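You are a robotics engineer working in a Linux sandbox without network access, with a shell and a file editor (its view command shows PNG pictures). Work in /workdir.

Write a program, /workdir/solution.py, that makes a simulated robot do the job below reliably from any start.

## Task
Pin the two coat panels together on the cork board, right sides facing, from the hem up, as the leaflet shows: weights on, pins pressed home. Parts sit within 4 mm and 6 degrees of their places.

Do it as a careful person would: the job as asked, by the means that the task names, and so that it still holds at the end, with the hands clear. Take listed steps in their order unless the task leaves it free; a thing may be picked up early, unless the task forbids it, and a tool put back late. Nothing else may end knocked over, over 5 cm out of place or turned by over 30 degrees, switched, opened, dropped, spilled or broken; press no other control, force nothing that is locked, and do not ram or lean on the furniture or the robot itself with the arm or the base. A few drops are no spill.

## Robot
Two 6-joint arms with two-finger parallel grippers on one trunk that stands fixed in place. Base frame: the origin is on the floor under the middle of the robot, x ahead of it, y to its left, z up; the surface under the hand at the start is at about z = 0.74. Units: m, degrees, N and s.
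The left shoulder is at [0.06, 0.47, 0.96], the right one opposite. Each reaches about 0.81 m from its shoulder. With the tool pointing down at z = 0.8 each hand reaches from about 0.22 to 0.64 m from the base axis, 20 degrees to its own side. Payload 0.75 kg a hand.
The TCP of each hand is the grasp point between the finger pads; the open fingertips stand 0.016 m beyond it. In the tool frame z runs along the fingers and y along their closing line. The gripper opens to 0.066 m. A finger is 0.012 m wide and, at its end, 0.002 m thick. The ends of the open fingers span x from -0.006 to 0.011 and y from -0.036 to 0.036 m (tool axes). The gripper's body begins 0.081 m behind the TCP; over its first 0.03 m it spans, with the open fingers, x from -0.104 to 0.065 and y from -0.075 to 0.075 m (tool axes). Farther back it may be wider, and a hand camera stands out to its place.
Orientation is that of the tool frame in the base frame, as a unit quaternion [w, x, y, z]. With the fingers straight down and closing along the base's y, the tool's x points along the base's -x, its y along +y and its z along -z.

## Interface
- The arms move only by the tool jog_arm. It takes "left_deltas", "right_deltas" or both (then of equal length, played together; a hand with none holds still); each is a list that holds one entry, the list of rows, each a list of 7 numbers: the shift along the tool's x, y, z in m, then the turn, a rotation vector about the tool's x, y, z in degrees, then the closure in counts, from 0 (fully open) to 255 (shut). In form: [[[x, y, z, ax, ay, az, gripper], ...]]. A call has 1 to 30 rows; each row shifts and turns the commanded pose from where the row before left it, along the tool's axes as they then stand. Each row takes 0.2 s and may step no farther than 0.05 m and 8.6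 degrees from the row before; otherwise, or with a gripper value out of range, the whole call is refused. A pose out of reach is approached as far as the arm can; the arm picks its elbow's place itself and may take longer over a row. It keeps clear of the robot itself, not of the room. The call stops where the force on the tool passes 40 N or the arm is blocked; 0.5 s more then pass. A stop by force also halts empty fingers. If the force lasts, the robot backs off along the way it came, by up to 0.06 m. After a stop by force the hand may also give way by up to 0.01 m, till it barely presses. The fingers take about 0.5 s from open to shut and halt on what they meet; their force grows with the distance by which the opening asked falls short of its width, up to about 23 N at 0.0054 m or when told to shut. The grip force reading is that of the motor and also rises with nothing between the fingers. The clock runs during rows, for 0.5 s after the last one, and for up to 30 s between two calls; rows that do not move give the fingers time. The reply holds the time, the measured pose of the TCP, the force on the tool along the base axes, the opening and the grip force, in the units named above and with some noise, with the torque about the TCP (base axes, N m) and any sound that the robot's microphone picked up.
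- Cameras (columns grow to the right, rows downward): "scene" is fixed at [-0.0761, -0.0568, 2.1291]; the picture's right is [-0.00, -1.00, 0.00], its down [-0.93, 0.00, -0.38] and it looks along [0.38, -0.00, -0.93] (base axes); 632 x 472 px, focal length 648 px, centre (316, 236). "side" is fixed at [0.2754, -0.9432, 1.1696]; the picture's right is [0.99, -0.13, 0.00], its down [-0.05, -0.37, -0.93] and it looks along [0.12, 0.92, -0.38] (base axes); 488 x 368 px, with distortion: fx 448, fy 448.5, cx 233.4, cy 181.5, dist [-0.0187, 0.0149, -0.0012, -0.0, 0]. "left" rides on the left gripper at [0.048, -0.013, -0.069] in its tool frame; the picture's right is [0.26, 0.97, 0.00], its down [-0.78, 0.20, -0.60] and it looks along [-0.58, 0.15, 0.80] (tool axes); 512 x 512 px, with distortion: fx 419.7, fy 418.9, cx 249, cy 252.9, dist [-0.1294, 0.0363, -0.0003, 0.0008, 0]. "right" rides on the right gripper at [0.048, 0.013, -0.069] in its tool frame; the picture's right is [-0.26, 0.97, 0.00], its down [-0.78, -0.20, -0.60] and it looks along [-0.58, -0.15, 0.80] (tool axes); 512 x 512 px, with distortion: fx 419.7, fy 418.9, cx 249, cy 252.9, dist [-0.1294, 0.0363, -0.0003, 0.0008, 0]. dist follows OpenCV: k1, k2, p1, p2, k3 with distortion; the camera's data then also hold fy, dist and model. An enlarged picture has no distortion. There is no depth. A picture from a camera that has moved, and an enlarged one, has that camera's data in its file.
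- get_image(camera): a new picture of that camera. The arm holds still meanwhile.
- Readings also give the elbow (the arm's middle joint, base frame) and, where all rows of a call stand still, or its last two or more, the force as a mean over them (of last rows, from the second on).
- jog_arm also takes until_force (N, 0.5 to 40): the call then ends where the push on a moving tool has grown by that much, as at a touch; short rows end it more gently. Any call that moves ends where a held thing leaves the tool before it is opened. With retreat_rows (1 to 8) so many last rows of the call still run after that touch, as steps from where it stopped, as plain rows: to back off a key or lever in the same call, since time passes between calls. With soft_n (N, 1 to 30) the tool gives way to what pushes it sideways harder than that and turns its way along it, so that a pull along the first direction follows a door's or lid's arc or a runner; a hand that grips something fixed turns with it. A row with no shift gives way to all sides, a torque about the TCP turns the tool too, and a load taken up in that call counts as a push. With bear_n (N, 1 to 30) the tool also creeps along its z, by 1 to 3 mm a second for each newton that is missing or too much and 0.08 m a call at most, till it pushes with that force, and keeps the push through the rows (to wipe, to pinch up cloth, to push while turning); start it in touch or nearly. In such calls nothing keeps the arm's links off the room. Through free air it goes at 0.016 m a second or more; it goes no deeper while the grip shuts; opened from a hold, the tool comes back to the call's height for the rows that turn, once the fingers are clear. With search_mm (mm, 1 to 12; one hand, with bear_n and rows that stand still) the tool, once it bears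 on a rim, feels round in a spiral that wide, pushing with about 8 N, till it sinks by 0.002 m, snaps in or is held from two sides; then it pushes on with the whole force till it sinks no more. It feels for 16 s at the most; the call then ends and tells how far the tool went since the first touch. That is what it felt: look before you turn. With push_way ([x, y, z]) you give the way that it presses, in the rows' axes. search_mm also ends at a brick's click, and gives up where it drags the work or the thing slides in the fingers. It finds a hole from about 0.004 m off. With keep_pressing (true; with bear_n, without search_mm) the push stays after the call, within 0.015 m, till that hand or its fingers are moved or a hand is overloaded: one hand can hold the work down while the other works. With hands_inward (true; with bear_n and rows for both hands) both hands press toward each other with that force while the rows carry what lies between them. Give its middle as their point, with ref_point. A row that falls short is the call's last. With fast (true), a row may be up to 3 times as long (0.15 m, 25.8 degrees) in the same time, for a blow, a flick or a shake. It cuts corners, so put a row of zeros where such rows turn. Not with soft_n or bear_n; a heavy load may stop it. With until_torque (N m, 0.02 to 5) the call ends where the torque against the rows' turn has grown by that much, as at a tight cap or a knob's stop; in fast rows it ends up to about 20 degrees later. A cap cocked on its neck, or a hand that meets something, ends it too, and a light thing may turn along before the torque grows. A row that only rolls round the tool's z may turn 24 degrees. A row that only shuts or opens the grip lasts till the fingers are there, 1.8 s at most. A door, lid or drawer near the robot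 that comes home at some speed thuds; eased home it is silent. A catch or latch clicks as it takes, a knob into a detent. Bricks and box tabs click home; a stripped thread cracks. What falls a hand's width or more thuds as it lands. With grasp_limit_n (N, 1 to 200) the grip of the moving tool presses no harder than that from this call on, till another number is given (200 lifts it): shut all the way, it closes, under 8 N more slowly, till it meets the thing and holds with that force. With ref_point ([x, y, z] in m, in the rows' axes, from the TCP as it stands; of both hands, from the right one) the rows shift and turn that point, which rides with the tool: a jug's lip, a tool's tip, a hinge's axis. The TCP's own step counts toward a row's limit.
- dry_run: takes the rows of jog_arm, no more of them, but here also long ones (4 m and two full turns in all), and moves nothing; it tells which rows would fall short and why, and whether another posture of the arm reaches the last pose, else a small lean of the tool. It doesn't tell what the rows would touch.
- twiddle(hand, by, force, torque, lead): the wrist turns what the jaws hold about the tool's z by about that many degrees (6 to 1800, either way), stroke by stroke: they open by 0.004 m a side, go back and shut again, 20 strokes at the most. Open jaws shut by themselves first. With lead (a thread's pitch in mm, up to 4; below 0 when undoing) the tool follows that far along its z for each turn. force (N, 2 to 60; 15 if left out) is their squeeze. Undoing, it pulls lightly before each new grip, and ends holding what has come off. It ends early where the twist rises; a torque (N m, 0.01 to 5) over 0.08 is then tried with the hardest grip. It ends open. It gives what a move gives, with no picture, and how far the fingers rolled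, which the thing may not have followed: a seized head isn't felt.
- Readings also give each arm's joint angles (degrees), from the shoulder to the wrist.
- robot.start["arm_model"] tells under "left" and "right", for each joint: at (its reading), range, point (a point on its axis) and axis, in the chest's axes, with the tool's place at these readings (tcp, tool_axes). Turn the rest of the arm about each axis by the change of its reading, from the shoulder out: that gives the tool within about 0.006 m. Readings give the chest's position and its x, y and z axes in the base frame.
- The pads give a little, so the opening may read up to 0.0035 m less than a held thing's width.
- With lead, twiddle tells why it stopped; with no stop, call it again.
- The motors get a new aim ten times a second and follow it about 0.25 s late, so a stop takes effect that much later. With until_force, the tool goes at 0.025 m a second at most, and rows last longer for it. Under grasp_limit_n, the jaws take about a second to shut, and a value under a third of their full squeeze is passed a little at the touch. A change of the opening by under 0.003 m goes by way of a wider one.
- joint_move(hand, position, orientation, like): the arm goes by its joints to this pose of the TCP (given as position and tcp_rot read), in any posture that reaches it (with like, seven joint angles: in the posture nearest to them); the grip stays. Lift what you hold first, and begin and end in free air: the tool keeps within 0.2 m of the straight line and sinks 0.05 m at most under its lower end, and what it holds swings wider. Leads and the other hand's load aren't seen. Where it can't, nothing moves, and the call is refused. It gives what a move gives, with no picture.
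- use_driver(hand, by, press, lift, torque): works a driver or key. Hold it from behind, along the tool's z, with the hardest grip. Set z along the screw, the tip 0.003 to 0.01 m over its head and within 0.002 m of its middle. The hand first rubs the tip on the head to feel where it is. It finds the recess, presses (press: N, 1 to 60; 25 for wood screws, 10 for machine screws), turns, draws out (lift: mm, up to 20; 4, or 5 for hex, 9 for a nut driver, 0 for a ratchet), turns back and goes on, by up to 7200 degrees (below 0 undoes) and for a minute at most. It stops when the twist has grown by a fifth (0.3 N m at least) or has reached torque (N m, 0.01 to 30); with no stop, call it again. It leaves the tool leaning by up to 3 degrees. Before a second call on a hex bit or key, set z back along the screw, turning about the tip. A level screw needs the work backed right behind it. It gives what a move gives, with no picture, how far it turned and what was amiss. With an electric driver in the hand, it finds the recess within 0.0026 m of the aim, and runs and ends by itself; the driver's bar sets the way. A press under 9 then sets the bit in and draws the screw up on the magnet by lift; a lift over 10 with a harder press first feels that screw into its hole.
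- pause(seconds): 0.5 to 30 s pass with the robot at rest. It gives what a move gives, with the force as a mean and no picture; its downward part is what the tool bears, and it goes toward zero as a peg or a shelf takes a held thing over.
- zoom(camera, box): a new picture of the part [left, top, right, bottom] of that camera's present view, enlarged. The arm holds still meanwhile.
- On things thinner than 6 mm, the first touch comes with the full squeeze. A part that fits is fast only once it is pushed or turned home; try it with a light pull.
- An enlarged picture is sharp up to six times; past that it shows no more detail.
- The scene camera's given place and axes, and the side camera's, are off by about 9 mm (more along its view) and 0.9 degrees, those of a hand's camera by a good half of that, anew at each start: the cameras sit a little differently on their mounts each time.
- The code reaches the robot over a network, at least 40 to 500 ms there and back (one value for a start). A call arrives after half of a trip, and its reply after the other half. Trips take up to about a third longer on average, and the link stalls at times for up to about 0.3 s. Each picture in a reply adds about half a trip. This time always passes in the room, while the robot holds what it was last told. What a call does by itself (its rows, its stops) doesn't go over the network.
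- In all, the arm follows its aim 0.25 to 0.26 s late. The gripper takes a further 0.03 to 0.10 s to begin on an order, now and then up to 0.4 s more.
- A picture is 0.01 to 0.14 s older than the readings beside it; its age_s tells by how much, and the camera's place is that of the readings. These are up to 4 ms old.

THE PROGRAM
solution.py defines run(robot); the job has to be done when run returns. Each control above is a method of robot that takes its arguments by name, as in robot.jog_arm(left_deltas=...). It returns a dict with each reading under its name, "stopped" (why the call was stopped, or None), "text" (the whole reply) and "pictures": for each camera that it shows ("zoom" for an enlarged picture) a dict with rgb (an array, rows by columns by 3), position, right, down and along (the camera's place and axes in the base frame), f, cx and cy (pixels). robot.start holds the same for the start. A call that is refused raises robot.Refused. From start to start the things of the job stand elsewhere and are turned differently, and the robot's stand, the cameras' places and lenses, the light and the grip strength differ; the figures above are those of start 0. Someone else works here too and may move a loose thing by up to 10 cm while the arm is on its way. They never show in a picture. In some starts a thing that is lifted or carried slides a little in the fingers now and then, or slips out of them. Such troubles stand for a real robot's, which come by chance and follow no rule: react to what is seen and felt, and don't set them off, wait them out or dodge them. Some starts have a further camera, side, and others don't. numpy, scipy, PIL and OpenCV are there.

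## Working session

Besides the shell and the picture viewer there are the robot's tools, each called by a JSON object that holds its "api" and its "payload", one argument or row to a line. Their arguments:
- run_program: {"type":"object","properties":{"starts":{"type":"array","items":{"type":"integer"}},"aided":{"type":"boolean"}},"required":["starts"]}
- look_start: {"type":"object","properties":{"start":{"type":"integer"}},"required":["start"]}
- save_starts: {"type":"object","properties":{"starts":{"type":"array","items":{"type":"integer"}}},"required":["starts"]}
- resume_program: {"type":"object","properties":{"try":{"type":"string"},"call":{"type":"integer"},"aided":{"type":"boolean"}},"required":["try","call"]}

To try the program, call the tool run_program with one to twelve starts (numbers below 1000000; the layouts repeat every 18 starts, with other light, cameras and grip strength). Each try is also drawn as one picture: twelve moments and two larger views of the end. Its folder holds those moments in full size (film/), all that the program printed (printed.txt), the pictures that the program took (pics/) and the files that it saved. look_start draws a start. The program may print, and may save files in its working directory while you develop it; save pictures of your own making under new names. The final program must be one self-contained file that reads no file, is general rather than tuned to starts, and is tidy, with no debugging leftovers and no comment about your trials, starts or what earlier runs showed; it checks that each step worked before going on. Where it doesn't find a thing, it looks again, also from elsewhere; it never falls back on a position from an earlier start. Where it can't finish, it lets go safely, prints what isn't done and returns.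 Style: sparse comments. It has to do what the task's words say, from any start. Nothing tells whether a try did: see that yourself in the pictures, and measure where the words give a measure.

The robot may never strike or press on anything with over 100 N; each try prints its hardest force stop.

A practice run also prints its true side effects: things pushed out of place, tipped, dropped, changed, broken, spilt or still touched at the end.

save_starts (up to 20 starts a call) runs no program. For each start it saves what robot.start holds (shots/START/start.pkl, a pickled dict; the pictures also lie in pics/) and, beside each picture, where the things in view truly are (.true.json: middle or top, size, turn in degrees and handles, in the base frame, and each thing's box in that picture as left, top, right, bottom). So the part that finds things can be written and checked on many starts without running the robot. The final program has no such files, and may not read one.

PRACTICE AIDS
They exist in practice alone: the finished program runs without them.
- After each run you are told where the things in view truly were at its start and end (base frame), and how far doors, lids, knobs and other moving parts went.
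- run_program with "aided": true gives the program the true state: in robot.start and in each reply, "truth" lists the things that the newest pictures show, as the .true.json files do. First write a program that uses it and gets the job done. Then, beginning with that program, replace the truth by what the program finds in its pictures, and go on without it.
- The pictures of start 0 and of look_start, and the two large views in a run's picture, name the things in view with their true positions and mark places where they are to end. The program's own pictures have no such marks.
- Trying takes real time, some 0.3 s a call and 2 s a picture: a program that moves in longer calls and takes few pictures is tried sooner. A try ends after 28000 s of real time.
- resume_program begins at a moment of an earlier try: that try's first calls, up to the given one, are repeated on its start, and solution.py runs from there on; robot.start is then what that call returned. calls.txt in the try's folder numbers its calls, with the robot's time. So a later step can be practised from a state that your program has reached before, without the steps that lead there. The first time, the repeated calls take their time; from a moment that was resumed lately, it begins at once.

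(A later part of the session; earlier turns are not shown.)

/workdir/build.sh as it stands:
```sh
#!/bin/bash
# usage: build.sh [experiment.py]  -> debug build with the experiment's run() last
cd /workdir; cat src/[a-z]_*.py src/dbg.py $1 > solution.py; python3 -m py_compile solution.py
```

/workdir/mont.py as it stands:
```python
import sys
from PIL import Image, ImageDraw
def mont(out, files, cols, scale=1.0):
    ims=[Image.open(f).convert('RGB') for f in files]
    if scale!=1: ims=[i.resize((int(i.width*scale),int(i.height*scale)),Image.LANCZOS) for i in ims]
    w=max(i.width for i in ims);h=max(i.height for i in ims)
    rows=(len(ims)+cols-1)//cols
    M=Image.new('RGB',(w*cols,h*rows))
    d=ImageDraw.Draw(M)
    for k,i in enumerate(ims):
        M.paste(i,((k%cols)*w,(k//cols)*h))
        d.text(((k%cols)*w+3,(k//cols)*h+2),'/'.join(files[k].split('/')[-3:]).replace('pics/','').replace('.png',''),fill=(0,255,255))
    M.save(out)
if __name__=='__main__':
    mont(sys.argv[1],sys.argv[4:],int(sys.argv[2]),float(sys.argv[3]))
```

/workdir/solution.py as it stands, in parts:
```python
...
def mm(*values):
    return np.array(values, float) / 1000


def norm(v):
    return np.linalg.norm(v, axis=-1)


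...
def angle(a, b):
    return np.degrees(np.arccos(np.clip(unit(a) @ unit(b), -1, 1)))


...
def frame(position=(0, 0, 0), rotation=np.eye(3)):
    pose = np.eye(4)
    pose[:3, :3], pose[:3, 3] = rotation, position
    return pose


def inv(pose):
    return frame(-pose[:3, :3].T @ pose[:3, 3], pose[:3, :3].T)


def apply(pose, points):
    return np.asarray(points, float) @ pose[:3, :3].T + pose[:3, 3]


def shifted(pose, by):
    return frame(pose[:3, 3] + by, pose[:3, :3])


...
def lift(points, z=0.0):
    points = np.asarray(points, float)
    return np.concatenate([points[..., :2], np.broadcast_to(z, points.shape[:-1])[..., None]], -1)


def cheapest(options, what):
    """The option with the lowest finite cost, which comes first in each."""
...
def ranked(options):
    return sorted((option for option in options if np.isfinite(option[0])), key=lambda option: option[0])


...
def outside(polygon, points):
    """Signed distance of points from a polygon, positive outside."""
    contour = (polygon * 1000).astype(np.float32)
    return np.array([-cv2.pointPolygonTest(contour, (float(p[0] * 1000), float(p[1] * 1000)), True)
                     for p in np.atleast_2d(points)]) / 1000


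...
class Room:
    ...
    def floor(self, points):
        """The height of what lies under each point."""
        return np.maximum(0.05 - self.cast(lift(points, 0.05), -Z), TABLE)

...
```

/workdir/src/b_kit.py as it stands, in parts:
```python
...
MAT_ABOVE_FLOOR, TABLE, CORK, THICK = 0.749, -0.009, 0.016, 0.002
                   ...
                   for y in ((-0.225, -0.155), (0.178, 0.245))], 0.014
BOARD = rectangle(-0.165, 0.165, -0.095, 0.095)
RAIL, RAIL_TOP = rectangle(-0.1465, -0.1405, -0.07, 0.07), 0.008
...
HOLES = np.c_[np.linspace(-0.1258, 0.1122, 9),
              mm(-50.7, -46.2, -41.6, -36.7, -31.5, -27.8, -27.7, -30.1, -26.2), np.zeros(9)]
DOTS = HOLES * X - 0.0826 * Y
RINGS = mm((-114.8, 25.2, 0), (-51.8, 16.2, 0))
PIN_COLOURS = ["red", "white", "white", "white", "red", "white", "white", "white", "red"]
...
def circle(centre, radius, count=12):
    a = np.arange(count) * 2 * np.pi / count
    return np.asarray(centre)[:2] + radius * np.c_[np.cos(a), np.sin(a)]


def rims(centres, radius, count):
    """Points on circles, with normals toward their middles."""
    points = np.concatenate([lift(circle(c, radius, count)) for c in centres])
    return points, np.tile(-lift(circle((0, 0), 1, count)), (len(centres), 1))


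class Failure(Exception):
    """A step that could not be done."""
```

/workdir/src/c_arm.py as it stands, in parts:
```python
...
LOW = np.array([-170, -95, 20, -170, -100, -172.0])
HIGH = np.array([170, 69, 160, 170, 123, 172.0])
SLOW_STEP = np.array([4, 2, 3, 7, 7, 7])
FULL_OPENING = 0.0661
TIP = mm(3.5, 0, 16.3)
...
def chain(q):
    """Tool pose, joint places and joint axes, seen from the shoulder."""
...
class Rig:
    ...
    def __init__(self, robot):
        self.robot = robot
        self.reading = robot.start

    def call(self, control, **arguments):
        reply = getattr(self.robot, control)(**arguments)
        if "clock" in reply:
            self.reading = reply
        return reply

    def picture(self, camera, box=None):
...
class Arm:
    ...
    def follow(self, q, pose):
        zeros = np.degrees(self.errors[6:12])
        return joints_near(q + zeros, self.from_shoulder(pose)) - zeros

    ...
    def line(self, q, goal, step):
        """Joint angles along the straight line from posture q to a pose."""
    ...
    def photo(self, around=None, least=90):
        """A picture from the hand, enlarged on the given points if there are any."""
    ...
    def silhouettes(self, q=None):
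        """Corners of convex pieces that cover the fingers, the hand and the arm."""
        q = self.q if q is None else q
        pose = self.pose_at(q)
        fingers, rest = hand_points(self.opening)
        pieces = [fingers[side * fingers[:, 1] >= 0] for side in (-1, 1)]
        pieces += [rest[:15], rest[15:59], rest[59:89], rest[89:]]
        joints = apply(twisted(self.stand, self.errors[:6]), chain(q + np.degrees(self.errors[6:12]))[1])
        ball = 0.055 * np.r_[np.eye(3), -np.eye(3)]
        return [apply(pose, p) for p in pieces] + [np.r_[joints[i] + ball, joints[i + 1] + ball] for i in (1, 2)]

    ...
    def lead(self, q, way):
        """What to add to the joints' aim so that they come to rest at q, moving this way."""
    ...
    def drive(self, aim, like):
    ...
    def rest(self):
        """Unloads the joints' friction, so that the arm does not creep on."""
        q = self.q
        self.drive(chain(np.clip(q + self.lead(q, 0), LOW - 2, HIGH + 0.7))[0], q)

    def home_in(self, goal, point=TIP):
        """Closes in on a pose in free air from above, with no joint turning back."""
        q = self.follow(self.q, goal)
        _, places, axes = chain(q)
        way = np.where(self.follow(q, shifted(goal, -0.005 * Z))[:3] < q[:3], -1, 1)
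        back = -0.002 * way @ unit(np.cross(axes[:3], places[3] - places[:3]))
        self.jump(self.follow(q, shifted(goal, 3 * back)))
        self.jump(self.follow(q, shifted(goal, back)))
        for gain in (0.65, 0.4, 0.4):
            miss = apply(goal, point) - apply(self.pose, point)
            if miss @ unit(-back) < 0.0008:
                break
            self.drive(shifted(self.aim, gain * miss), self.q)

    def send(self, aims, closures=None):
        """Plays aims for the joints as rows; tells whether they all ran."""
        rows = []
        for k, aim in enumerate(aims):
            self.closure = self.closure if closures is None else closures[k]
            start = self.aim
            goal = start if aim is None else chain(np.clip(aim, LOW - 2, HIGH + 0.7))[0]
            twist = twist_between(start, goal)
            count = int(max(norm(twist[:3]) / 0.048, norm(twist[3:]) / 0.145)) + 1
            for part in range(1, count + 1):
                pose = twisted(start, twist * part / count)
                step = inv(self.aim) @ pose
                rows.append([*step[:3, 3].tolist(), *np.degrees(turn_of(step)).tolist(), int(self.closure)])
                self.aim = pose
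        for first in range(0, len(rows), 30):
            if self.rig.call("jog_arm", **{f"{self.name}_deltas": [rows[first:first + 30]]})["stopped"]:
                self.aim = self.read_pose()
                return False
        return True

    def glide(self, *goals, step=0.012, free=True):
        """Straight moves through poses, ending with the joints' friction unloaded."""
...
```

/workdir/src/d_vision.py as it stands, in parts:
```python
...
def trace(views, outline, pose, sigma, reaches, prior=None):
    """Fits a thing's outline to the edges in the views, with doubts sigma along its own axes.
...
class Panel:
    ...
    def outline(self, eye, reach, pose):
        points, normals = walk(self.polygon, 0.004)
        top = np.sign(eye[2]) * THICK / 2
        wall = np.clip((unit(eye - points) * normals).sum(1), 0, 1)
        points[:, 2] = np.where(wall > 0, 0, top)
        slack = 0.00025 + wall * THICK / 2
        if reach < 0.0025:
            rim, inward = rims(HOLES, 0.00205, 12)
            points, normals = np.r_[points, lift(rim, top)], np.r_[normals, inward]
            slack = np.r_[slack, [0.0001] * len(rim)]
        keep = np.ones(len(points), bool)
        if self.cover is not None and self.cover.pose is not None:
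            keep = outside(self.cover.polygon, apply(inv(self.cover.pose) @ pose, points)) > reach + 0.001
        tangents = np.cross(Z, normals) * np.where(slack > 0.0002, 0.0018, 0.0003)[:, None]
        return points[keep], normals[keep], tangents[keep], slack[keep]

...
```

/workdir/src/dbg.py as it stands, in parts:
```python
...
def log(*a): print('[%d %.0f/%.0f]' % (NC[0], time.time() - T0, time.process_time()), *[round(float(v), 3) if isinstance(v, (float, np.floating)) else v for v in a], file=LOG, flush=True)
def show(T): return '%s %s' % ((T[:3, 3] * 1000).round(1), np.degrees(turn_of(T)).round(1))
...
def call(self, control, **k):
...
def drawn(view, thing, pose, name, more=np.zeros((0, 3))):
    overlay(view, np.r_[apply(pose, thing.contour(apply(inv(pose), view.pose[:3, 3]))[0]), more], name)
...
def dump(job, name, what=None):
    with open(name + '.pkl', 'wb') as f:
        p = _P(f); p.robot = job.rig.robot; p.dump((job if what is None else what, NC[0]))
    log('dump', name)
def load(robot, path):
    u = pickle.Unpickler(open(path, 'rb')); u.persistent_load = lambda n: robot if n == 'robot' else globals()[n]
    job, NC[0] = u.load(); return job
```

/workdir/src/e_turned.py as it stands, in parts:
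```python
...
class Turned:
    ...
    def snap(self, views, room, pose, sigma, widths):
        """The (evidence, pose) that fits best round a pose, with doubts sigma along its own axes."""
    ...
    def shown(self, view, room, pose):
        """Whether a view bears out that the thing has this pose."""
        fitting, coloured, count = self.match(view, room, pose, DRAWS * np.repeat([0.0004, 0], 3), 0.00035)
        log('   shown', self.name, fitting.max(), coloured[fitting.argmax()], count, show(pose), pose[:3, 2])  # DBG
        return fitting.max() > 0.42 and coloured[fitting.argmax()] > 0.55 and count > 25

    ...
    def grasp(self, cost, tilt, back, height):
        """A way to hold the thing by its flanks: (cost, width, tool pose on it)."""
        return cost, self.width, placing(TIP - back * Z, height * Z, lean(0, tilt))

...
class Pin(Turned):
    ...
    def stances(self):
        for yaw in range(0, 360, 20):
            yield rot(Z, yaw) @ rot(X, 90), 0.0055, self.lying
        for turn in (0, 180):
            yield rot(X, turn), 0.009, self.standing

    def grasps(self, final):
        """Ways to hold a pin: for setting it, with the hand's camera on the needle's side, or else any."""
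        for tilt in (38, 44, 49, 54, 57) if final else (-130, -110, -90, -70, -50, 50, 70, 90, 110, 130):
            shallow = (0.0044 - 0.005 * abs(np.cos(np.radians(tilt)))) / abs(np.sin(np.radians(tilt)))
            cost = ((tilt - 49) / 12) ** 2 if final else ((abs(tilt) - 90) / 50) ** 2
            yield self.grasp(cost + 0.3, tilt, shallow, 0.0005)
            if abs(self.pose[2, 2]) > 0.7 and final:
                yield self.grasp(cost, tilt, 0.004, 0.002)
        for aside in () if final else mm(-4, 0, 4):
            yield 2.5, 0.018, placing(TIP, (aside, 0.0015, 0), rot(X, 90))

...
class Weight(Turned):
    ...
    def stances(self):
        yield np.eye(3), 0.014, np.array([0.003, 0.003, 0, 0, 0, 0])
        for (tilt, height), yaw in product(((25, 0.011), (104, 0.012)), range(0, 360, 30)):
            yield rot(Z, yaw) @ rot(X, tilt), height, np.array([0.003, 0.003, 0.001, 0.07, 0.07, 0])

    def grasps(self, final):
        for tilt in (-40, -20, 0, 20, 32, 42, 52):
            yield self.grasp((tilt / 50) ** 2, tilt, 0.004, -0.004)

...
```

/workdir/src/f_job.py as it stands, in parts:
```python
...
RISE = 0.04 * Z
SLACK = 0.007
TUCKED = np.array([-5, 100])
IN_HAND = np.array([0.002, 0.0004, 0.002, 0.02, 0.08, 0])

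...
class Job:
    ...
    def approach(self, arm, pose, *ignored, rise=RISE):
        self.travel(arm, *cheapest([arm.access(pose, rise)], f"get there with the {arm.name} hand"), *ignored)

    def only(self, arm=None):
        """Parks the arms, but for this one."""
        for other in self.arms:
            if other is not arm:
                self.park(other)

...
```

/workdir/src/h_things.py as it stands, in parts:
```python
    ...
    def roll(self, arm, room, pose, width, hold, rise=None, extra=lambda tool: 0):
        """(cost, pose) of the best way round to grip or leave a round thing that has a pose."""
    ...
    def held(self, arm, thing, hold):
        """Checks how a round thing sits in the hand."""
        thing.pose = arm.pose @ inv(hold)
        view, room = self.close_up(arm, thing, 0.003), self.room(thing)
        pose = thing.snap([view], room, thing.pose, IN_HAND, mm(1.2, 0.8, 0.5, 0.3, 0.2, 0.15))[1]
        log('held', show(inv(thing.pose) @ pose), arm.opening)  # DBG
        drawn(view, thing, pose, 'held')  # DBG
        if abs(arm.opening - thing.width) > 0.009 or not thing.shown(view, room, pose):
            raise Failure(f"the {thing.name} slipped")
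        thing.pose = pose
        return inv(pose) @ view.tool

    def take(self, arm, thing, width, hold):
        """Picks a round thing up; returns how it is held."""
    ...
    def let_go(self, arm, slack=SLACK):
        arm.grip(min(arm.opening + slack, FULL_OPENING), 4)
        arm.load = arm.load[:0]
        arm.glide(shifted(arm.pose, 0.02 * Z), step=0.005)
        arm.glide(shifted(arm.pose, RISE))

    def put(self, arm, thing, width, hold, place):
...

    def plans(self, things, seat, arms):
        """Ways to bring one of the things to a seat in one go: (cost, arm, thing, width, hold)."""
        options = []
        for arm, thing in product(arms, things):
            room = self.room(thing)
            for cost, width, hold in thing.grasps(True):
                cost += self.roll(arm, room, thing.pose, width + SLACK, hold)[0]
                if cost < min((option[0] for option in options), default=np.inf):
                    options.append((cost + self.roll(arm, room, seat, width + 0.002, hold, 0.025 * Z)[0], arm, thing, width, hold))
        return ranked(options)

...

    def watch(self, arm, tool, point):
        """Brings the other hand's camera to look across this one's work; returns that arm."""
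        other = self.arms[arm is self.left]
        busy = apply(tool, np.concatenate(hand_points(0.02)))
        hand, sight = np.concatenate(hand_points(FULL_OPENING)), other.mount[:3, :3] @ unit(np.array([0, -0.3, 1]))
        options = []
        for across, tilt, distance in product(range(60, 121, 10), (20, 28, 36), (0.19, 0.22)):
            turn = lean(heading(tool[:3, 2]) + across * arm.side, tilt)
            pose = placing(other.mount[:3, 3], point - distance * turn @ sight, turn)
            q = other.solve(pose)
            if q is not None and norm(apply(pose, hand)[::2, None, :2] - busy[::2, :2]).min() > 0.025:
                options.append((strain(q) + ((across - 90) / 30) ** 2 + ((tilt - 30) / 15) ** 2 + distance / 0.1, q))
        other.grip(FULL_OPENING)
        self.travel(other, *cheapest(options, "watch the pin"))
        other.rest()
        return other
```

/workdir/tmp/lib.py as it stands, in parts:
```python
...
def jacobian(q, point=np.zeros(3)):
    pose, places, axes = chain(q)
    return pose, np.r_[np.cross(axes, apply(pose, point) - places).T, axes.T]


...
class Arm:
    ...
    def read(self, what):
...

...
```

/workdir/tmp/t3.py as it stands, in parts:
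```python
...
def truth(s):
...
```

View /workdir/tmp/a.png

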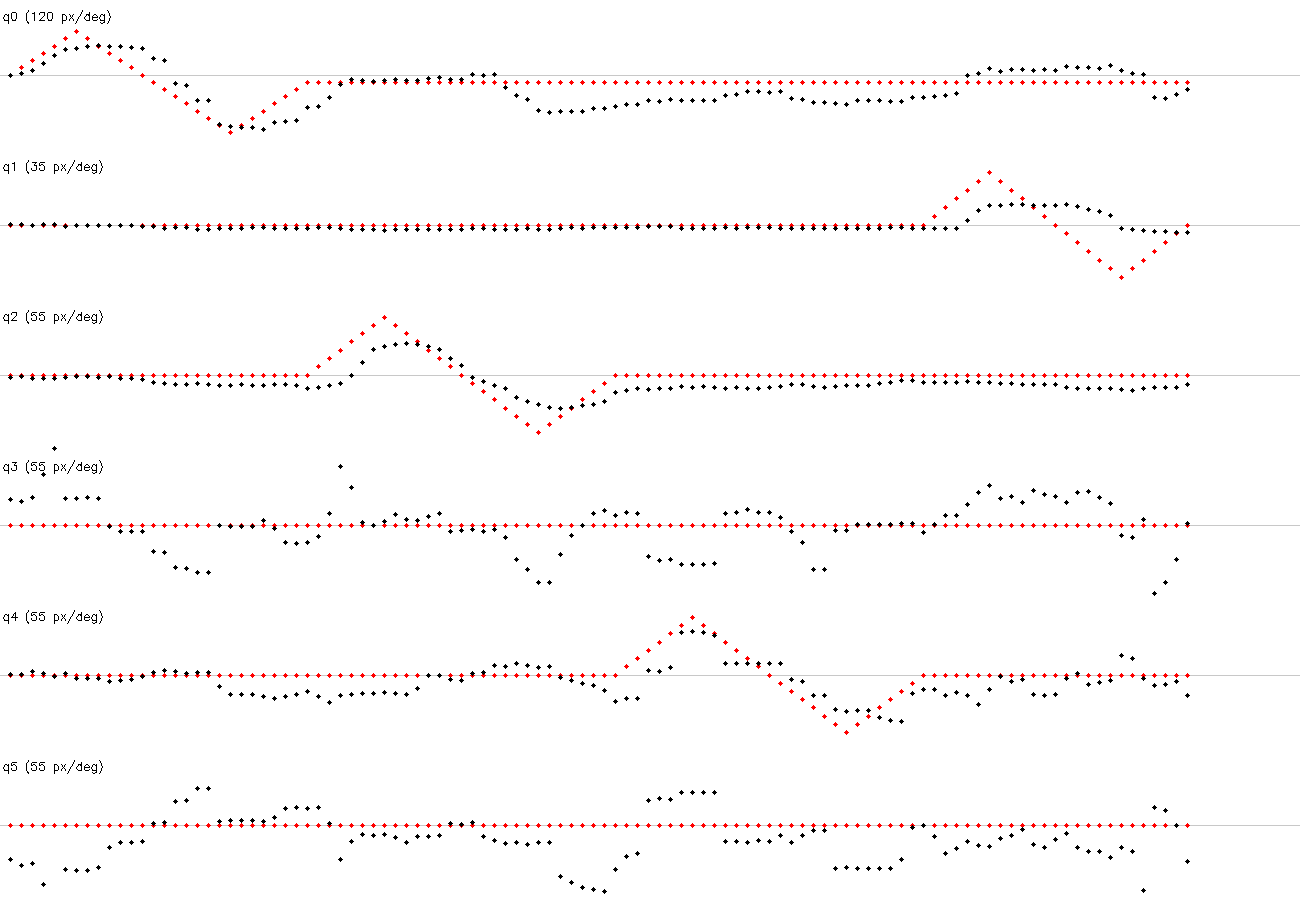

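```bash
cd /workdir && cat > tmp/t9.py <<'E'
exec(open('/workdir/off.py').read())
q0, data = pickle.load(open('runs/024_start0/steps.pkl','rb'))
for j in (0,1,2,4):
    e = np.array([(d[1]-d[2])[j] for d in data if d[0]==j]); t = np.array([(jacobian(d[2])[1].T@np.r_[d[4],d[5]])[j] for d in data if d[0]==j])
    print(j, np.polyfit(e,t,1), 1/np.polyfit(t,e,1)[0], np.corrcoef(e,t)[0,1], e.std(), t.min(), t.max())
u = pickle.Unpickler(open('runs/023_start0/pressed.pkl','rb')); u.persistent_load=lambda n: None if n=='robot' else globals()[n]
D = u.load()[0][-1]
for aim,q,tau in D: print(aim-q, tau)
E
python3 tmp/t9.py; ls runs/021_start0/k*; python3 mont.py tmp/m.png 2 1.0 runs/021_start0/k196_a.png runs/021_start0/k208_a.png
```

```text
0 [-1.57  0.01] -8.92688355473605 -0.41899533475010187 0.1358930767928656 -1.8433266935808037 0.580306140686403
1 [-1.47 -1.14] -1.6515334671208985 -0.9431449093257607 0.7978122655744538 -1.4411136436729384 2.929273518918286
2 [-4.38 -0.73] -4.738058089653948 -0.9613326418343137 0.33514428792019757 -1.5666099633483024 3.7310311703219408
4 [-0.43  0.07] -0.7085078845792702 -0.7826731917016138 0.33345724326372794 -0.07289467269549657 0.52917294185919
[-0.3  -0.02 -0.53  0.21 -0.47 -0.21] [ 0.07  0.05  1.18 -0.08  0.27 -0.03]
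[-0.04 -0.11 -0.68 -0.9   0.08  0.64] [-0.28 -0.31  0.97 -0.02  0.13 -0.03]
[-0.17 -0.11 -0.5  -0.69 -0.12  0.49] [ 0.03 -0.31  0.99 -0.11  0.06 -0.05]
[-0.03  0.04 -0.53  0.15 -0.21  0.08] [ 0.58 -0.87  1.01 -0.16 -0.03  0.01]
[-0.02 -0.02 -0.54  0.13 -0.44  0.14] [ 0.16 -0.89  0.68 -0.05  0.07  0.01]
[-0.02 -0.   -0.54  0.03 -0.34  0.09] [-0.23 -1.6  -0.06  0.02 -0.19 -0.02]
[ 0.02  0.07 -0.52 -0.04 -0.27  0.09] [ 0.   -1.63  1.48 -0.03  0.15  0.04]
[ 0.09  0.11 -0.53  0.06  0.    0.13] [-0.22 -2.76  0.71 -0.   -0.25 -0.01]
[ 0.05  0.12 -0.5  -0.15  0.02  0.22] [-0.29 -2.95  0.09  0.03 -0.48 -0.01]
[ 0.08  0.54 -0.53 -0.01 -0.25  0.11] [-0.08 -3.52  1.29 -0.07 -0.36  0.  ]
[ 0.08  1.13 -0.64 -0.09  0.05  0.02] [-0.38 -6.25  1.58 -0.02 -0.92  0.05]
runs/021_start0/k168_take.png
runs/021_start0/k174_held.png
runs/021_start0/k187_a.png
runs/021_start0/k187_b.png
runs/021_start0/k193_a.png
runs/021_start0/k193_b.png
runs/021_start0/k196_a.png
runs/021_start0/k196_b.png
runs/021_start0/k199_a.png
runs/021_start0/k199_b.png
runs/021_start0/k202_a.png
runs/021_start0/k202_b.png
runs/021_start0/k205_a.png
runs/021_start0/k205_b.png
runs/021_start0/k208_a.png
runs/021_start0/k208_b.png
runs/021_start0/k212_end.png
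```

View /workdir/tmp/m.png

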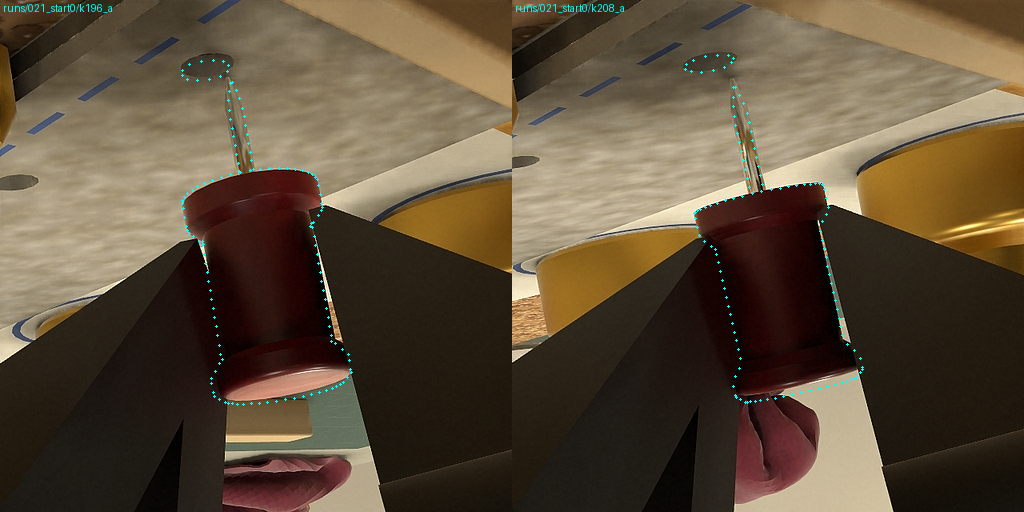

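```bash
cd /workdir && stat -c '%y %n' runs/008_start*/printed.txt runs/008_start18/solution.py | cut -c12-19,36-; python3 - <<'E'
import re
p='src/c_arm.py'; s=open(p).read()
a=s.index('    def home_in'); b=s.index('    def send')
s=s[:a]+'''    def poise(self, pose):
        """Comes to a pose with every joint already bearing the way that takes the tool down."""
        q = self.follow(self.q, pose)
        way = np.where(self.follow(q, shifted(pose, -0.005 * Z)) < q, -1, 1)
        back, there = q - way * RUN_UP + self.lead(q, -way), q + self.lead(q, way)
        above = there - way * RUN_UP * np.eye(6)[1]
        self.send([back, back, (back + above) / 2, above, above, (above + there) / 2, there, there])
        return way

    def sink(self, poses, forces, way):
        """Goes on down through poses, leaning on the tool with a vertical force at each."""
        aims, q = [], self.q
        for pose, force in zip(poses, forces):
            q = self.follow(q, pose)
            aims.append(q + self.lead(q, way) - jacobian(q, TIP)[1][2] * force / STIFFNESS)
        return self.send(aims + aims[-1:])

'''+s[b:]
s=s.replace("FULL_OPENING = 0.0661","RUN_UP = np.array([0.2, 0.5, 0.2, 0.6, 0.6, 0.6])\nSTIFFNESS = np.array([4.6, 4.6, 4.6, 0.8, 0.8, 0.8])\nFULL_OPENING = 0.0661")
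s=s.replace('''        self.reading = robot.start

''','''        self.reading = robot.start
        self.snaps = 0

''').replace('''            self.reading = reply
''','''            self.reading = reply
        self.snaps += sum("snap" in line for line in reply["text"].splitlines() if line.startswith("heard"))
''')
s=s.replace('''        q = self.q
        self.drive(chain(np.clip(q + self.lead(q, 0), LOW - 2, HIGH + 0.7))[0], q)
''','''        self.send([self.q + self.lead(self.q, 0)])
''')
open(p,'w').write(s)

p='src/e_turned.py'; s=open(p).read()
s=s.replace('''            yield self.grasp(cost + 0.3, tilt, shallow, 0.0005)
            if abs(self.pose[2, 2]) > 0.7 and final:
                yield self.grasp(cost, tilt, 0.004, 0.002)
''','''            yield self.grasp(cost, tilt, shallow, 0.0005)
            if final:
                yield self.grasp(cost + 0.7, tilt, shallow, 0.0035)
''')
open(p,'w').write(s)

p='src/h_things.py'; s=open(p).read()
a=s.index('    def plans'); b=s.index('    def watch')
s=s[:a]+'''    def seating(self, arm, room, seat, width, hold):
        """(cost, pose) of the best way round to bring a held thing to its seat, or else nearly there."""
        for short in mm(0, 3):
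            cost, pose = self.roll(arm, room, shifted(seat, short * Z), width + 0.002, hold, 0.025 * Z)
            if np.isfinite(cost):
                break
        return cost + short / 0.001, shifted(pose, -short * Z)

    def pickups(self, things, holds, count):
        """The best ways to get one of the things into one of the holds: (cost, arm, thing, width, hold)."""
        options, rooms = [], [self.room(thing) for thing in things]
        for (cost, arm, width, hold), (thing, room) in product(ranked(holds), zip(things, rooms)):
            if len(options) < count or cost < options[-1][0]:
                cost += self.roll(arm, room, thing.pose, width + SLACK, hold)[0]
                options = ranked(options + [(cost, arm, thing, width, hold)])[:count]
        return options

    def restage(self, things, holds):
        """Moves one of the things to a free place, where it can be taken in one of the holds."""
        firsts = self.pickups(things, [(cost, arm, width, hold) for arm in self.arms
                                       for cost, width, hold in things[0].grasps(False)], 5)
        room, options = self.room(), []
        for spot in STAGES:
            if room.floor(np.r_[circle(spot, 0.006), circle(spot, 0.013), circle(spot, 0.02)]).max() < 0.001:
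                poses = [frame(lift(spot, height), turn) for turn, height, _ in things[0].stances() if abs(turn[2, 2]) < 0.5]
                seconds = self.pickups([type(things[0])("", pose) for pose in poses], holds[:2], 8)
                options += [(cost + then + self.roll(arm, room, staged.pose, width + SLACK, hold, RISE)[0],
                             arm, thing, width, hold, staged.pose)
                            for cost, arm, thing, width, hold in firsts for then, _, staged, _, _ in seconds]
                if any(option[0] < firsts[0][0] + holds[0][0] + 3 for option in options):
                    break
        arm, thing, width, hold, place = cheapest(options, f"get hold of a {things[0].name}")
        log('restage', arm.name, thing.name, show(thing.pose), 'to', show(place), 'hold', show(hold))  # DBG
        self.put(arm, thing, width, self.take(arm, thing, width, hold), place)

    def fetch(self, kind, seat):
        """Takes a loose thing in a hold that suits its seat: (arm, thing, hold)."""
        things = [thing for thing in self.loose if thing.name == kind.name]
        if not things:
            raise Failure(f"no {kind.name} is in sight")
        things = [t for t in things if outside(BOARD, apply(inv(self.board), t.pose[:3, 3])) < 0] or things
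        room = self.room(*things)
        holds = ranked((cost + self.seating(arm, room, seat, width, hold)[0], arm, width, hold)
                       for arm in self.arms for cost, width, hold in kind.grasps(True))
        direct = self.pickups(things, holds, 1)
        if holds and (not direct or direct[0][0] > holds[0][0] + 7):
            self.restage(things, holds)
            direct = self.pickups(things, holds, 1)
        arm, thing, width, hold = cheapest(direct, f"set a {kind.name}")
        log('fetch', arm.name, thing.name, direct[0][0], 'tilt', angle(hold[:3, 2], -Z), 'h', apply(hold, TIP)[2] * 1000)  # DBG
        return arm, thing, self.take(arm, thing, width, hold)

    def set_weight(self, ring):
        seat = self.board @ frame(ring + THICK * Z - Weight.foot)
        arm, weight, hold = self.fetch(Weight("brass"), seat)
        self.put(arm, weight, weight.width, hold, seat)
        self.loose.remove(weight)
        self.placed.append(weight)

'''+s[b:]+'''
    def sight(self, arm, other, pin, hold, mouth):
        """How a pin is held, seen from two sides against the hole that it is to enter."""
        around = np.concatenate([lift(circle(mouth, 0.011), mouth[2] + z) for z in (-0.002, 0.04)])
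        views, room = [arm.photo(around), other.photo(around)], self.room(pin)
        views[0].hidden = []
        views[1].hidden += arm.silhouettes()[:2]
        rim, inward = rims([np.zeros(3)], HOLE_RADIUS, 24)
        outline = rim, inward, 0.0002 * np.cross(Z, inward), np.full(len(rim), 0.0001)
        for view in views:
            hole, share, _ = trace([view], lambda *_: outline, frame(mouth), np.repeat([0.001, 1e-5], 3), mm(1.6, 0.8, 0.4))
            log('   hole', share, (hole[:3, 3] - mouth) * 1000)  # DBG
            if share > 0.6:
                view.pose = shifted(view.pose, mouth - hole[:3, 3])
        guess = views[0].tool @ inv(hold)
        pin.pose = pin.snap(views, room, guess, IN_HAND + mm(0, 0.4, 0, 0, 0, 0), FINE)[1]
        log('sight', show(inv(guess) @ pin.pose), 'point', (apply(pin.pose, pin.point) - mouth) * 1000, 'axis', np.degrees(pin.pose[:2, 2]))  # DBG
        for v, n in zip(views, 'ab'): drawn(v, pin, pin.pose, n, rim + mouth)  # DBG
        pickle.dump(([(v.rgb.astype(np.uint8), v.f, v.c, v.pose, v.hidden) for v in views], views[0].tool, hold, mouth), open('s%03d.pkl' % NC[0], 'wb'))  # DBG
        if abs(arm.opening - pin.width) > 0.004 or not pin.shown(views[0], room, pin.pose):
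            raise Failure(f"the {pin.name} slipped")
        return inv(pin.pose) @ views[0].tool

    def insert(self, arm, tool, point):
        """Leads a held pin's point into its hole and presses; tells whether the pin snapped home."""
        bias, snaps = np.zeros(3), self.rig.snaps

        def miss():
            return apply(arm.pose, point) - apply(tool, point)

        def sink(heights, forces, way):
            return arm.sink([shifted(tool, bias + z * Z) for z in np.linspace(*heights, 5)[1:]], np.linspace(*forces, 5)[1:], way)

        for attempt in range(14):
            way = arm.poise(shifted(tool, bias + HOVER * Z))
            log('   poise', (miss() - HOVER * Z) * 1000)  # DBG
            if norm(miss()[:2]) < 0.0007 + 0.00005 * attempt:
                bias -= (miss()[2] - HOVER) * Z
                sink((HOVER, STROKE[0][0]), (0, 0), way)
                log('   enter', miss() * 1000, arm.read('force'))  # DBG
                if miss()[2] < NEEDLE - 0.0027:
                    break
                arm.glide(shifted(arm.pose, 0.007 * Z), step=0.004, free=False)
            else:
                bias -= max(0.8 / (1 + attempt / 2), 0.4) * (miss() - HOVER * Z)
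        else:
            raise Failure("the pin does not find its hole")
        for stage in zip(STROKE, STROKE[1:]):
            going = sink(*zip(*stage), way)
            log('   press', stage[1][1], miss() * 1000, arm.read('force'))  # DBG
            if not going or self.rig.snaps > snaps:
                break
            bias -= 0.4 * lift(miss())
        arm.rest()
        log('   rest', miss() * 1000, arm.read('force'))  # DBG
        return self.rig.snaps > snaps

    def set_pin(self, index):
        seat = self.board @ frame(HOLES[index] + 2 * THICK * Z - Pin.foot)
        mouth = apply(seat, Pin.foot)
        arm, pin, hold = self.fetch(Pin(PIN_COLOURS[index]), seat)
        seat, = cheapest([self.seating(arm, self.room(pin), seat, pin.width, hold)], f"set the {pin.name}")
        self.approach(arm, seat @ hold, pin, rise=0.03 * Z)
        arm.glide(shifted(seat @ hold, 0.017 * Z))
        other = self.watch(arm, seat @ hold, mouth + 0.01 * Z)
        hold = self.sight(arm, other, pin, hold, mouth)
        home = self.insert(arm, seat @ hold, apply(inv(hold), pin.point))
        self.let_go(arm, 0.005)
        view = other.photo(apply(seat, 1.8 * pin.surface))
        pin.pose = pin.snap([view], self.room(pin), seat, np.array([.001, .001, .001, .04, .04, 0]), FINE)[1]
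        drawn(view, pin, pin.pose, 'end')  # DBG
        log('PIN', index + 1, home, (pin.pose - seat)[:3, 3] * 1000, np.degrees(pin.pose[:2, 2]))  # DBG
        self.loose.remove(pin)
        self.placed.append(pin)
'''
s=s.replace("mm(1.2, 0.8, 0.5, 0.3, 0.2, 0.15)","FINE")
s=s.replace('''self.room(thing)
        pose = thing.snap([view], room, thing.pose, IN_HAND''','''self.room(thing)
        if arm.opening < 0.015:
            view.hidden = []
        pose = thing.snap([view], room, thing.pose, IN_HAND''')
open(p,'w').write(s)

p='src/f_job.py'; s=open(p).read()
s=s.replace("IN_HAND = np","FINE = mm(1.2, 0.8, 0.5, 0.3, 0.2, 0.15)\nHOVER = NEEDLE + 0.0025\nSTROKE = [(0.0055, 0), (0.0025, 3), (0, 5), (-0.0015, 7), (-0.002, 10), (-0.002, 14)]  # height, force\nIN_HAND = np")
open(p,'w').write(s)
p='src/b_kit.py'; s=open(p).read()
s=s.replace("DOTS = HOLES","HOLE_RADIUS, NEEDLE = 0.00205, 0.01\nDOTS = HOLES").replace("BOARD = rect","STAGES = mm((0, -200), (0, -160), (-130, -190), (-135, -130), (-30, -130), (0, -250), (0, 160), (-135, 135))\nBOARD = rect")
open(p,'w').write(s)
p='src/d_vision.py'; s=open(p).read(); s=s.replace("rims(HOLES, 0.00205","rims(HOLES, HOLE_RADIUS"); open(p,'w').write(s)
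open('src/dbg.py','a').write('''def truth(job, everything=False):
    """true places relative to the nominal board, in mm"""
    T = job.rig.call('get_image', camera='scene').get('truth')
    if not T: return
    T = T if isinstance(T, list) else T.get('things', T)
    mat = np.array([t for t in T if t['name'] == 'seam kit board'][0]['centre']); out = []
    for t in T:
        c = np.array(t['centre']) - mat; n = t['name']
        if 'pinning' in n: out.append('board %s %.0f' % (c[:2] * 1000, t['yaw'] + 90))
        elif 'panel' in n: out.append('%s %s %.0f/%d' % (n.split()[1], c * 1000, t['yaw'] + 90, t['tilt']))
        elif 'kit' not in n and (everything or abs(c[1]) < .1):
            d = min((c - h for h in (RINGS if 'weight' in n else HOLES)), key=norm) if abs(c[1]) < .1 else c
            out.append('%s%s/%d' % (n[0], d * 1000, t['tilt']))
    log('TRUTH', ' '.join(out).replace('.', ''))
''')
E
sed -i 's/cut -c1-200/cut -c1-330/' L
cat > exp/e10.py <<'E'
def run(robot):
    job = load(robot, '/workdir/runs/020_start0/weights.pkl'); NC[0] = 165; job.rig.snaps = 0
    truth(job)
    for k in range(4):
        job.set_pin(k); job.only(); truth(job); dump(job, 'pin%d' % (k + 1))
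E
./build.sh exp/e10.py
```

```text
02:15:53 runs/008_start18/printed.txt
02:15:31 runs/008_start19/printed.txt
02:16:16 runs/008_start20/printed.txt
02:16:13 runs/008_start21/printed.txt
02:15:56 runs/008_start22/printed.txt
02:15:31 runs/008_start23/printed.txt
02:15:31 runs/008_start24/printed.txt
02:15:31 runs/008_start25/printed.txt
02:15:56 runs/008_start26/printed.txt
02:15:53 runs/008_start18/solution.py
```

{"api": "resume_program", "payload": {
  "try": "020_start0",
  "call": 165,
  "aided": true
}}

```text
start 0: the program crashed; ended at 358 s after 1 calls; force stops 0; side effects: none; picture: runs/025_start0/film.png
truly, at the start (base frame, m): trial side panel middle [0.443, 0.176, 0.764], turned -90.0 degrees; trial front panel middle [0.443, -0.229, 0.764], turned 90.0 degrees; brass cloth weight middle [0.392, 0.411, 0.762], turned 128.0 degrees; brass cloth weight middle [0.496, 0.348, 0.765], turned -176.0 degrees; push pin middle [0.33, -0.353, 0.768], turned -90.0 degrees; push pin middle [0.297, -0.408, 0.754], turned -176.0 degrees; push pin middle [0.36, -0.314, 0.754], turned 72.0 degrees; push pin middle [0.381, -0.463, 0.754], turned 99.0 degrees; push pin middle [0.415, -0.324, 0.754], turned 121.0 degrees; push pin middle [0.498, -0.461, 0.754], turned -70.0 degrees; push pin middle [0.501, -0.312, 0.754], turned 114.0 degrees; push pin middle [0.537, -0.436, 0.754], turned 64.0 degrees; push pin middle [0.584, -0.38, 0.754], turned 54.0 degrees; pinning board middle [0.44, -0.04, 0.761], turned -90.0 degrees; seam kit board middle [0.44, -0.04, 0.752], turned -90.0 degrees
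truly, at the end (base frame, m): trial side panel middle [0.443, -0.039, 0.766], turned -90.0 degrees; trial front panel middle [0.443, -0.068, 0.768], turned -90.0 degrees; brass cloth weight middle [0.388, -0.023, 0.783], turned -20.0 degrees; brass cloth weight middle [0.328, -0.016, 0.783], turned 139.0 degrees; push pin middle [0.33, -0.353, 0.768], turned -90.0 degrees; push pin middle [0.297, -0.408, 0.754], turned -176.0 degrees; push pin middle [0.36, -0.314, 0.754], turned 72.0 degrees; push pin middle [0.381, -0.463, 0.754], turned 99.0 degrees; push pin middle [0.415, -0.324, 0.754], turned 121.0 degrees; push pin middle [0.498, -0.461, 0.754], turned -70.0 degrees; push pin middle [0.501, -0.312, 0.754], turned 114.0 degrees; push pin middle [0.537, -0.436, 0.754], turned 64.0 degrees; push pin middle [0.584, -0.38, 0.754], turned 54.0 degrees
Traceback (most recent call last):
  File "solution.py", line 1874, in run
    truth(job)
    ~~~~~^^^^^
  File "solution.py", line 1863, in truth
    mat = np.array([t for t in T if t['name'] == 'seam kit board'][0]['centre']); out = []
                   ~~~~~~~~~~~~~~~~~~~~~~~~~~~~~~~~~~~~~~~~~~~~~~~^^^
IndexError: list index out of range
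```

```bash
cd /workdir && ./L "" 025 | grep -v "r miss"
```

```text
  File "solution.py", line 1874, in run
    truth(job)
    ~~~~~^^^^^
  File "solution.py", line 1863, in truth
    mat = np.array([t for t in T if t['name'] == 'seam kit board'][0]['centre']); out = []
                   ~~~~~~~~~~~~~~~~~~~~~~~~~~~~~~~~~~~~~~~~~~~~~~~^^^
IndexError: list index out of range
```

```bash
cd /workdir && python3 - <<'E'
p='src/dbg.py'; s=open(p).read()
s=s.replace("mat = np.array([t for t in T if t['name'] == 'seam kit board'][0]['centre']); out = []","mat = lift(np.round(((job.right.shoulder @ inv(job.right.stand))[:3, 3] - (.44, .01, 0)) / .05) * .05 + (.44, .01, 0), .752); out = []")
open(p,'w').write(s)
E
./build.sh exp/e10.py
```

```text
(no output)
```

{"api": "resume_program", "payload": {
  "try": "020_start0",
  "call": 165,
  "aided": true
}}

```text
start 0: the program crashed; ended at 468 s after 52 calls; force stops 0; side effects: seam pin is still touched; picture: runs/026_start0/film.png
truly, at the start (base frame, m): trial side panel middle [0.443, 0.176, 0.764], turned -90.0 degrees; trial front panel middle [0.443, -0.229, 0.764], turned 90.0 degrees; brass cloth weight middle [0.392, 0.411, 0.762], turned 128.0 degrees; brass cloth weight middle [0.496, 0.348, 0.765], turned -176.0 degrees; push pin middle [0.33, -0.353, 0.768], turned -90.0 degrees; push pin middle [0.297, -0.408, 0.754], turned -176.0 degrees; push pin middle [0.36, -0.314, 0.754], turned 72.0 degrees; push pin middle [0.381, -0.463, 0.754], turned 99.0 degrees; push pin middle [0.415, -0.324, 0.754], turned 121.0 degrees; push pin middle [0.498, -0.461, 0.754], turned -70.0 degrees; push pin middle [0.501, -0.312, 0.754], turned 114.0 degrees; push pin middle [0.537,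 -0.436, 0.754], turned 64.0 degrees; push pin middle [0.584, -0.38, 0.754], turned 54.0 degrees; pinning board middle [0.44, -0.04, 0.761], turned -90.0 degrees; seam kit board middle [0.44, -0.04, 0.752], turned -90.0 degrees
truly, at the end (base frame, m): trial side panel middle [0.442, -0.039, 0.766], turned -90.0 degrees; trial front panel middle [0.442, -0.068, 0.768], turned -90.0 degrees; brass cloth weight middle [0.387, -0.023, 0.783], turned -20.0 degrees; brass cloth weight middle [0.327, -0.016, 0.783], turned 139.0 degrees; push pin middle [0.33, -0.353, 0.768], turned -90.0 degrees; push pin middle [0.297, -0.408, 0.754], turned -176.0 degrees; push pin middle [0.36, -0.314, 0.754], turned 72.0 degrees; push pin middle [0.343, -0.084, 0.793], turned 136.0 degrees; push pin middle [0.314, -0.091, 0.773], turned 138.0 degrees; push pin middle [0.497, -0.461, 0.754], turned -70.0 degrees; push pin middle [0.501, -0.312, 0.754], turned 114.0 degrees; push pin middle [0.537, -0.436, 0.754], turned 64.0 degrees; push pin middle [0.584, -0.38, 0.754], turned 54.0 degrees; seam kit board middle [0.44, -0.04, 0.752], turned -90.0 degrees; pinning board middle [0.44, -0.04, 0.761], turned -90.0 degrees
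Traceback (most recent call last):
  File "solution.py", line 1876, in run
    job.set_pin(k); job.only(); truth(job); dump(job, 'pin%d' % (k + 1))
    ~~~~~~~~~~~^^^
  File "solution.py", line 1805, in set_pin
    hold = self.sight(arm, other, pin, hold, mouth)
  File "solution.py", line 1760, in sight
    raise Failure(f"the {pin.name} slipped")
<run_path>.Failure: the white pin slipped
```

```bash
cd /workdir && ./L "" 026 | grep -v "r miss"
```

```text
  File "solution.py", line 1876, in run
    job.set_pin(k); job.only(); truth(job); dump(job, 'pin%d' % (k + 1))
    ~~~~~~~~~~~^^^
  File "solution.py", line 1805, in set_pin
    hold = self.sight(arm, other, pin, hold, mouth)
  File "solution.py", line 1760, in sight
    raise Failure(f"the {pin.name} slipped")
<run_path>.Failure: the white pin slipped
166 TRUTH side [3 1 14] 0/0 front [3 -28 16] 0/0 b[-02 08 31]/0 b[28 -12 31]/0
166 fetch right red pin 0.165 tilt 49.0 h -0.473
169 take red pin [-19.8 -280.7 5.5] [-24.5 87.6 24.5] now [-0.11 0.02 0.] 0.753
175 held [4.6 0.2 -0.2] [1. 0.9 -0.] 0.01
176 REFUSED joint_move it found no way there; nothing moved
184 hole 1.0 [-1.31 -1.75 1.08]
184 hole 0.958 [-1.22 0.16 1.01]
184 sight [-3.7 0.4 0.7] [-0.2 -1.2 0.] point [-1.09 -0.31 9.06] axis [-0.77 -1.38]
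185 poise [1.98 1.85 1.85]
186 poise [0.27 1.26 0.22]
187 poise [-0.39 0.16 -1.01]
188 enter [1.15 -0.46 7.04] [-1.6, -4.2, 4.2]
189 press 3 [0.9 -0.64 3.46] [-0.8, -0.6, 7.0]
190 press 5 [0.87 -0.46 1.64] [-0.7, 0.4, 9.8]
191 NOTE jog_arm ['heard: snap']
191 press 7 [1.08 -1.32 -1.44] [1.9, 2.7, 8.0]
192 rest [0.95 -1.21 -1.53] [0.9, 1.5, -1.8]
196 PIN 1 True [-0.12 -0.32 -0.51] [-0.57 -0.24]
199 TRUTH side [2 1 14] 0/0 front [2 -28 16] 0/0 b[-12 08 31]/0 b[18 -12 31]/0 p[-02 -03 21]/1
199 dump pin1
199 fetch right white pin 0.281 tilt 54.0 h -0.562
202 take white pin [-53.7 -421.7 5.5] [-6.9 89.8 6.9] now [-0.34 -0.05 0.] 0.608
208 held [1.5 0.5 0.5] [0.5 1.2 -0.] 0.01
216 hole 1.0 [-1.68 -1.44 0.6]
216 hole 0.667 [-0.73 0.16 0.1]
216 sight [-0.4 -0.7 -0.2] [0.3 -0.2 -0.] point [-0.27 2.27 9.54] axis [0.2 -0.69]
```

```bash
cd /workdir && ./L "shown" 026 | tail -6; cd runs/026_start0; python3 ../../mont.py ../../tmp/m.png 3 0.8 k175_held.png k184_a.png k184_b.png k208_held.png k216_a.png k216_b.png
```

```text
169 shown red pin 0.761 1.0 124 [-19.9 -280.7 5.5] [52. 91.1 91.1] [0.86 0.51 0.]
175 shown red pin 0.649 1.0 120 [-22.2 -281.9 41.9] [-23.5 89.5 23.] [0.87 0.49 -0.03]
184 shown red pin 0.524 0.952 122 [-127.2 -51.6 48.1] [0.8 -1.5 63.6] [-0.01 -0.02 1.]
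202 shown white pin 0.827 1.0 121 [-54. -421.7 5.5] [64.6 76.1 76.1] [0.99 0.16 0.]
208 shown white pin 0.541 1.0 117 [-53.8 -420.7 44.6] [-7.1 91.1 7.1] [0.99 0.16 -0.02]
216 shown white pin 0.536 0.524 117 [-96.3 -44.4 48.5] [0.7 -0.2 60.9] [0. -0.01 1.]
```

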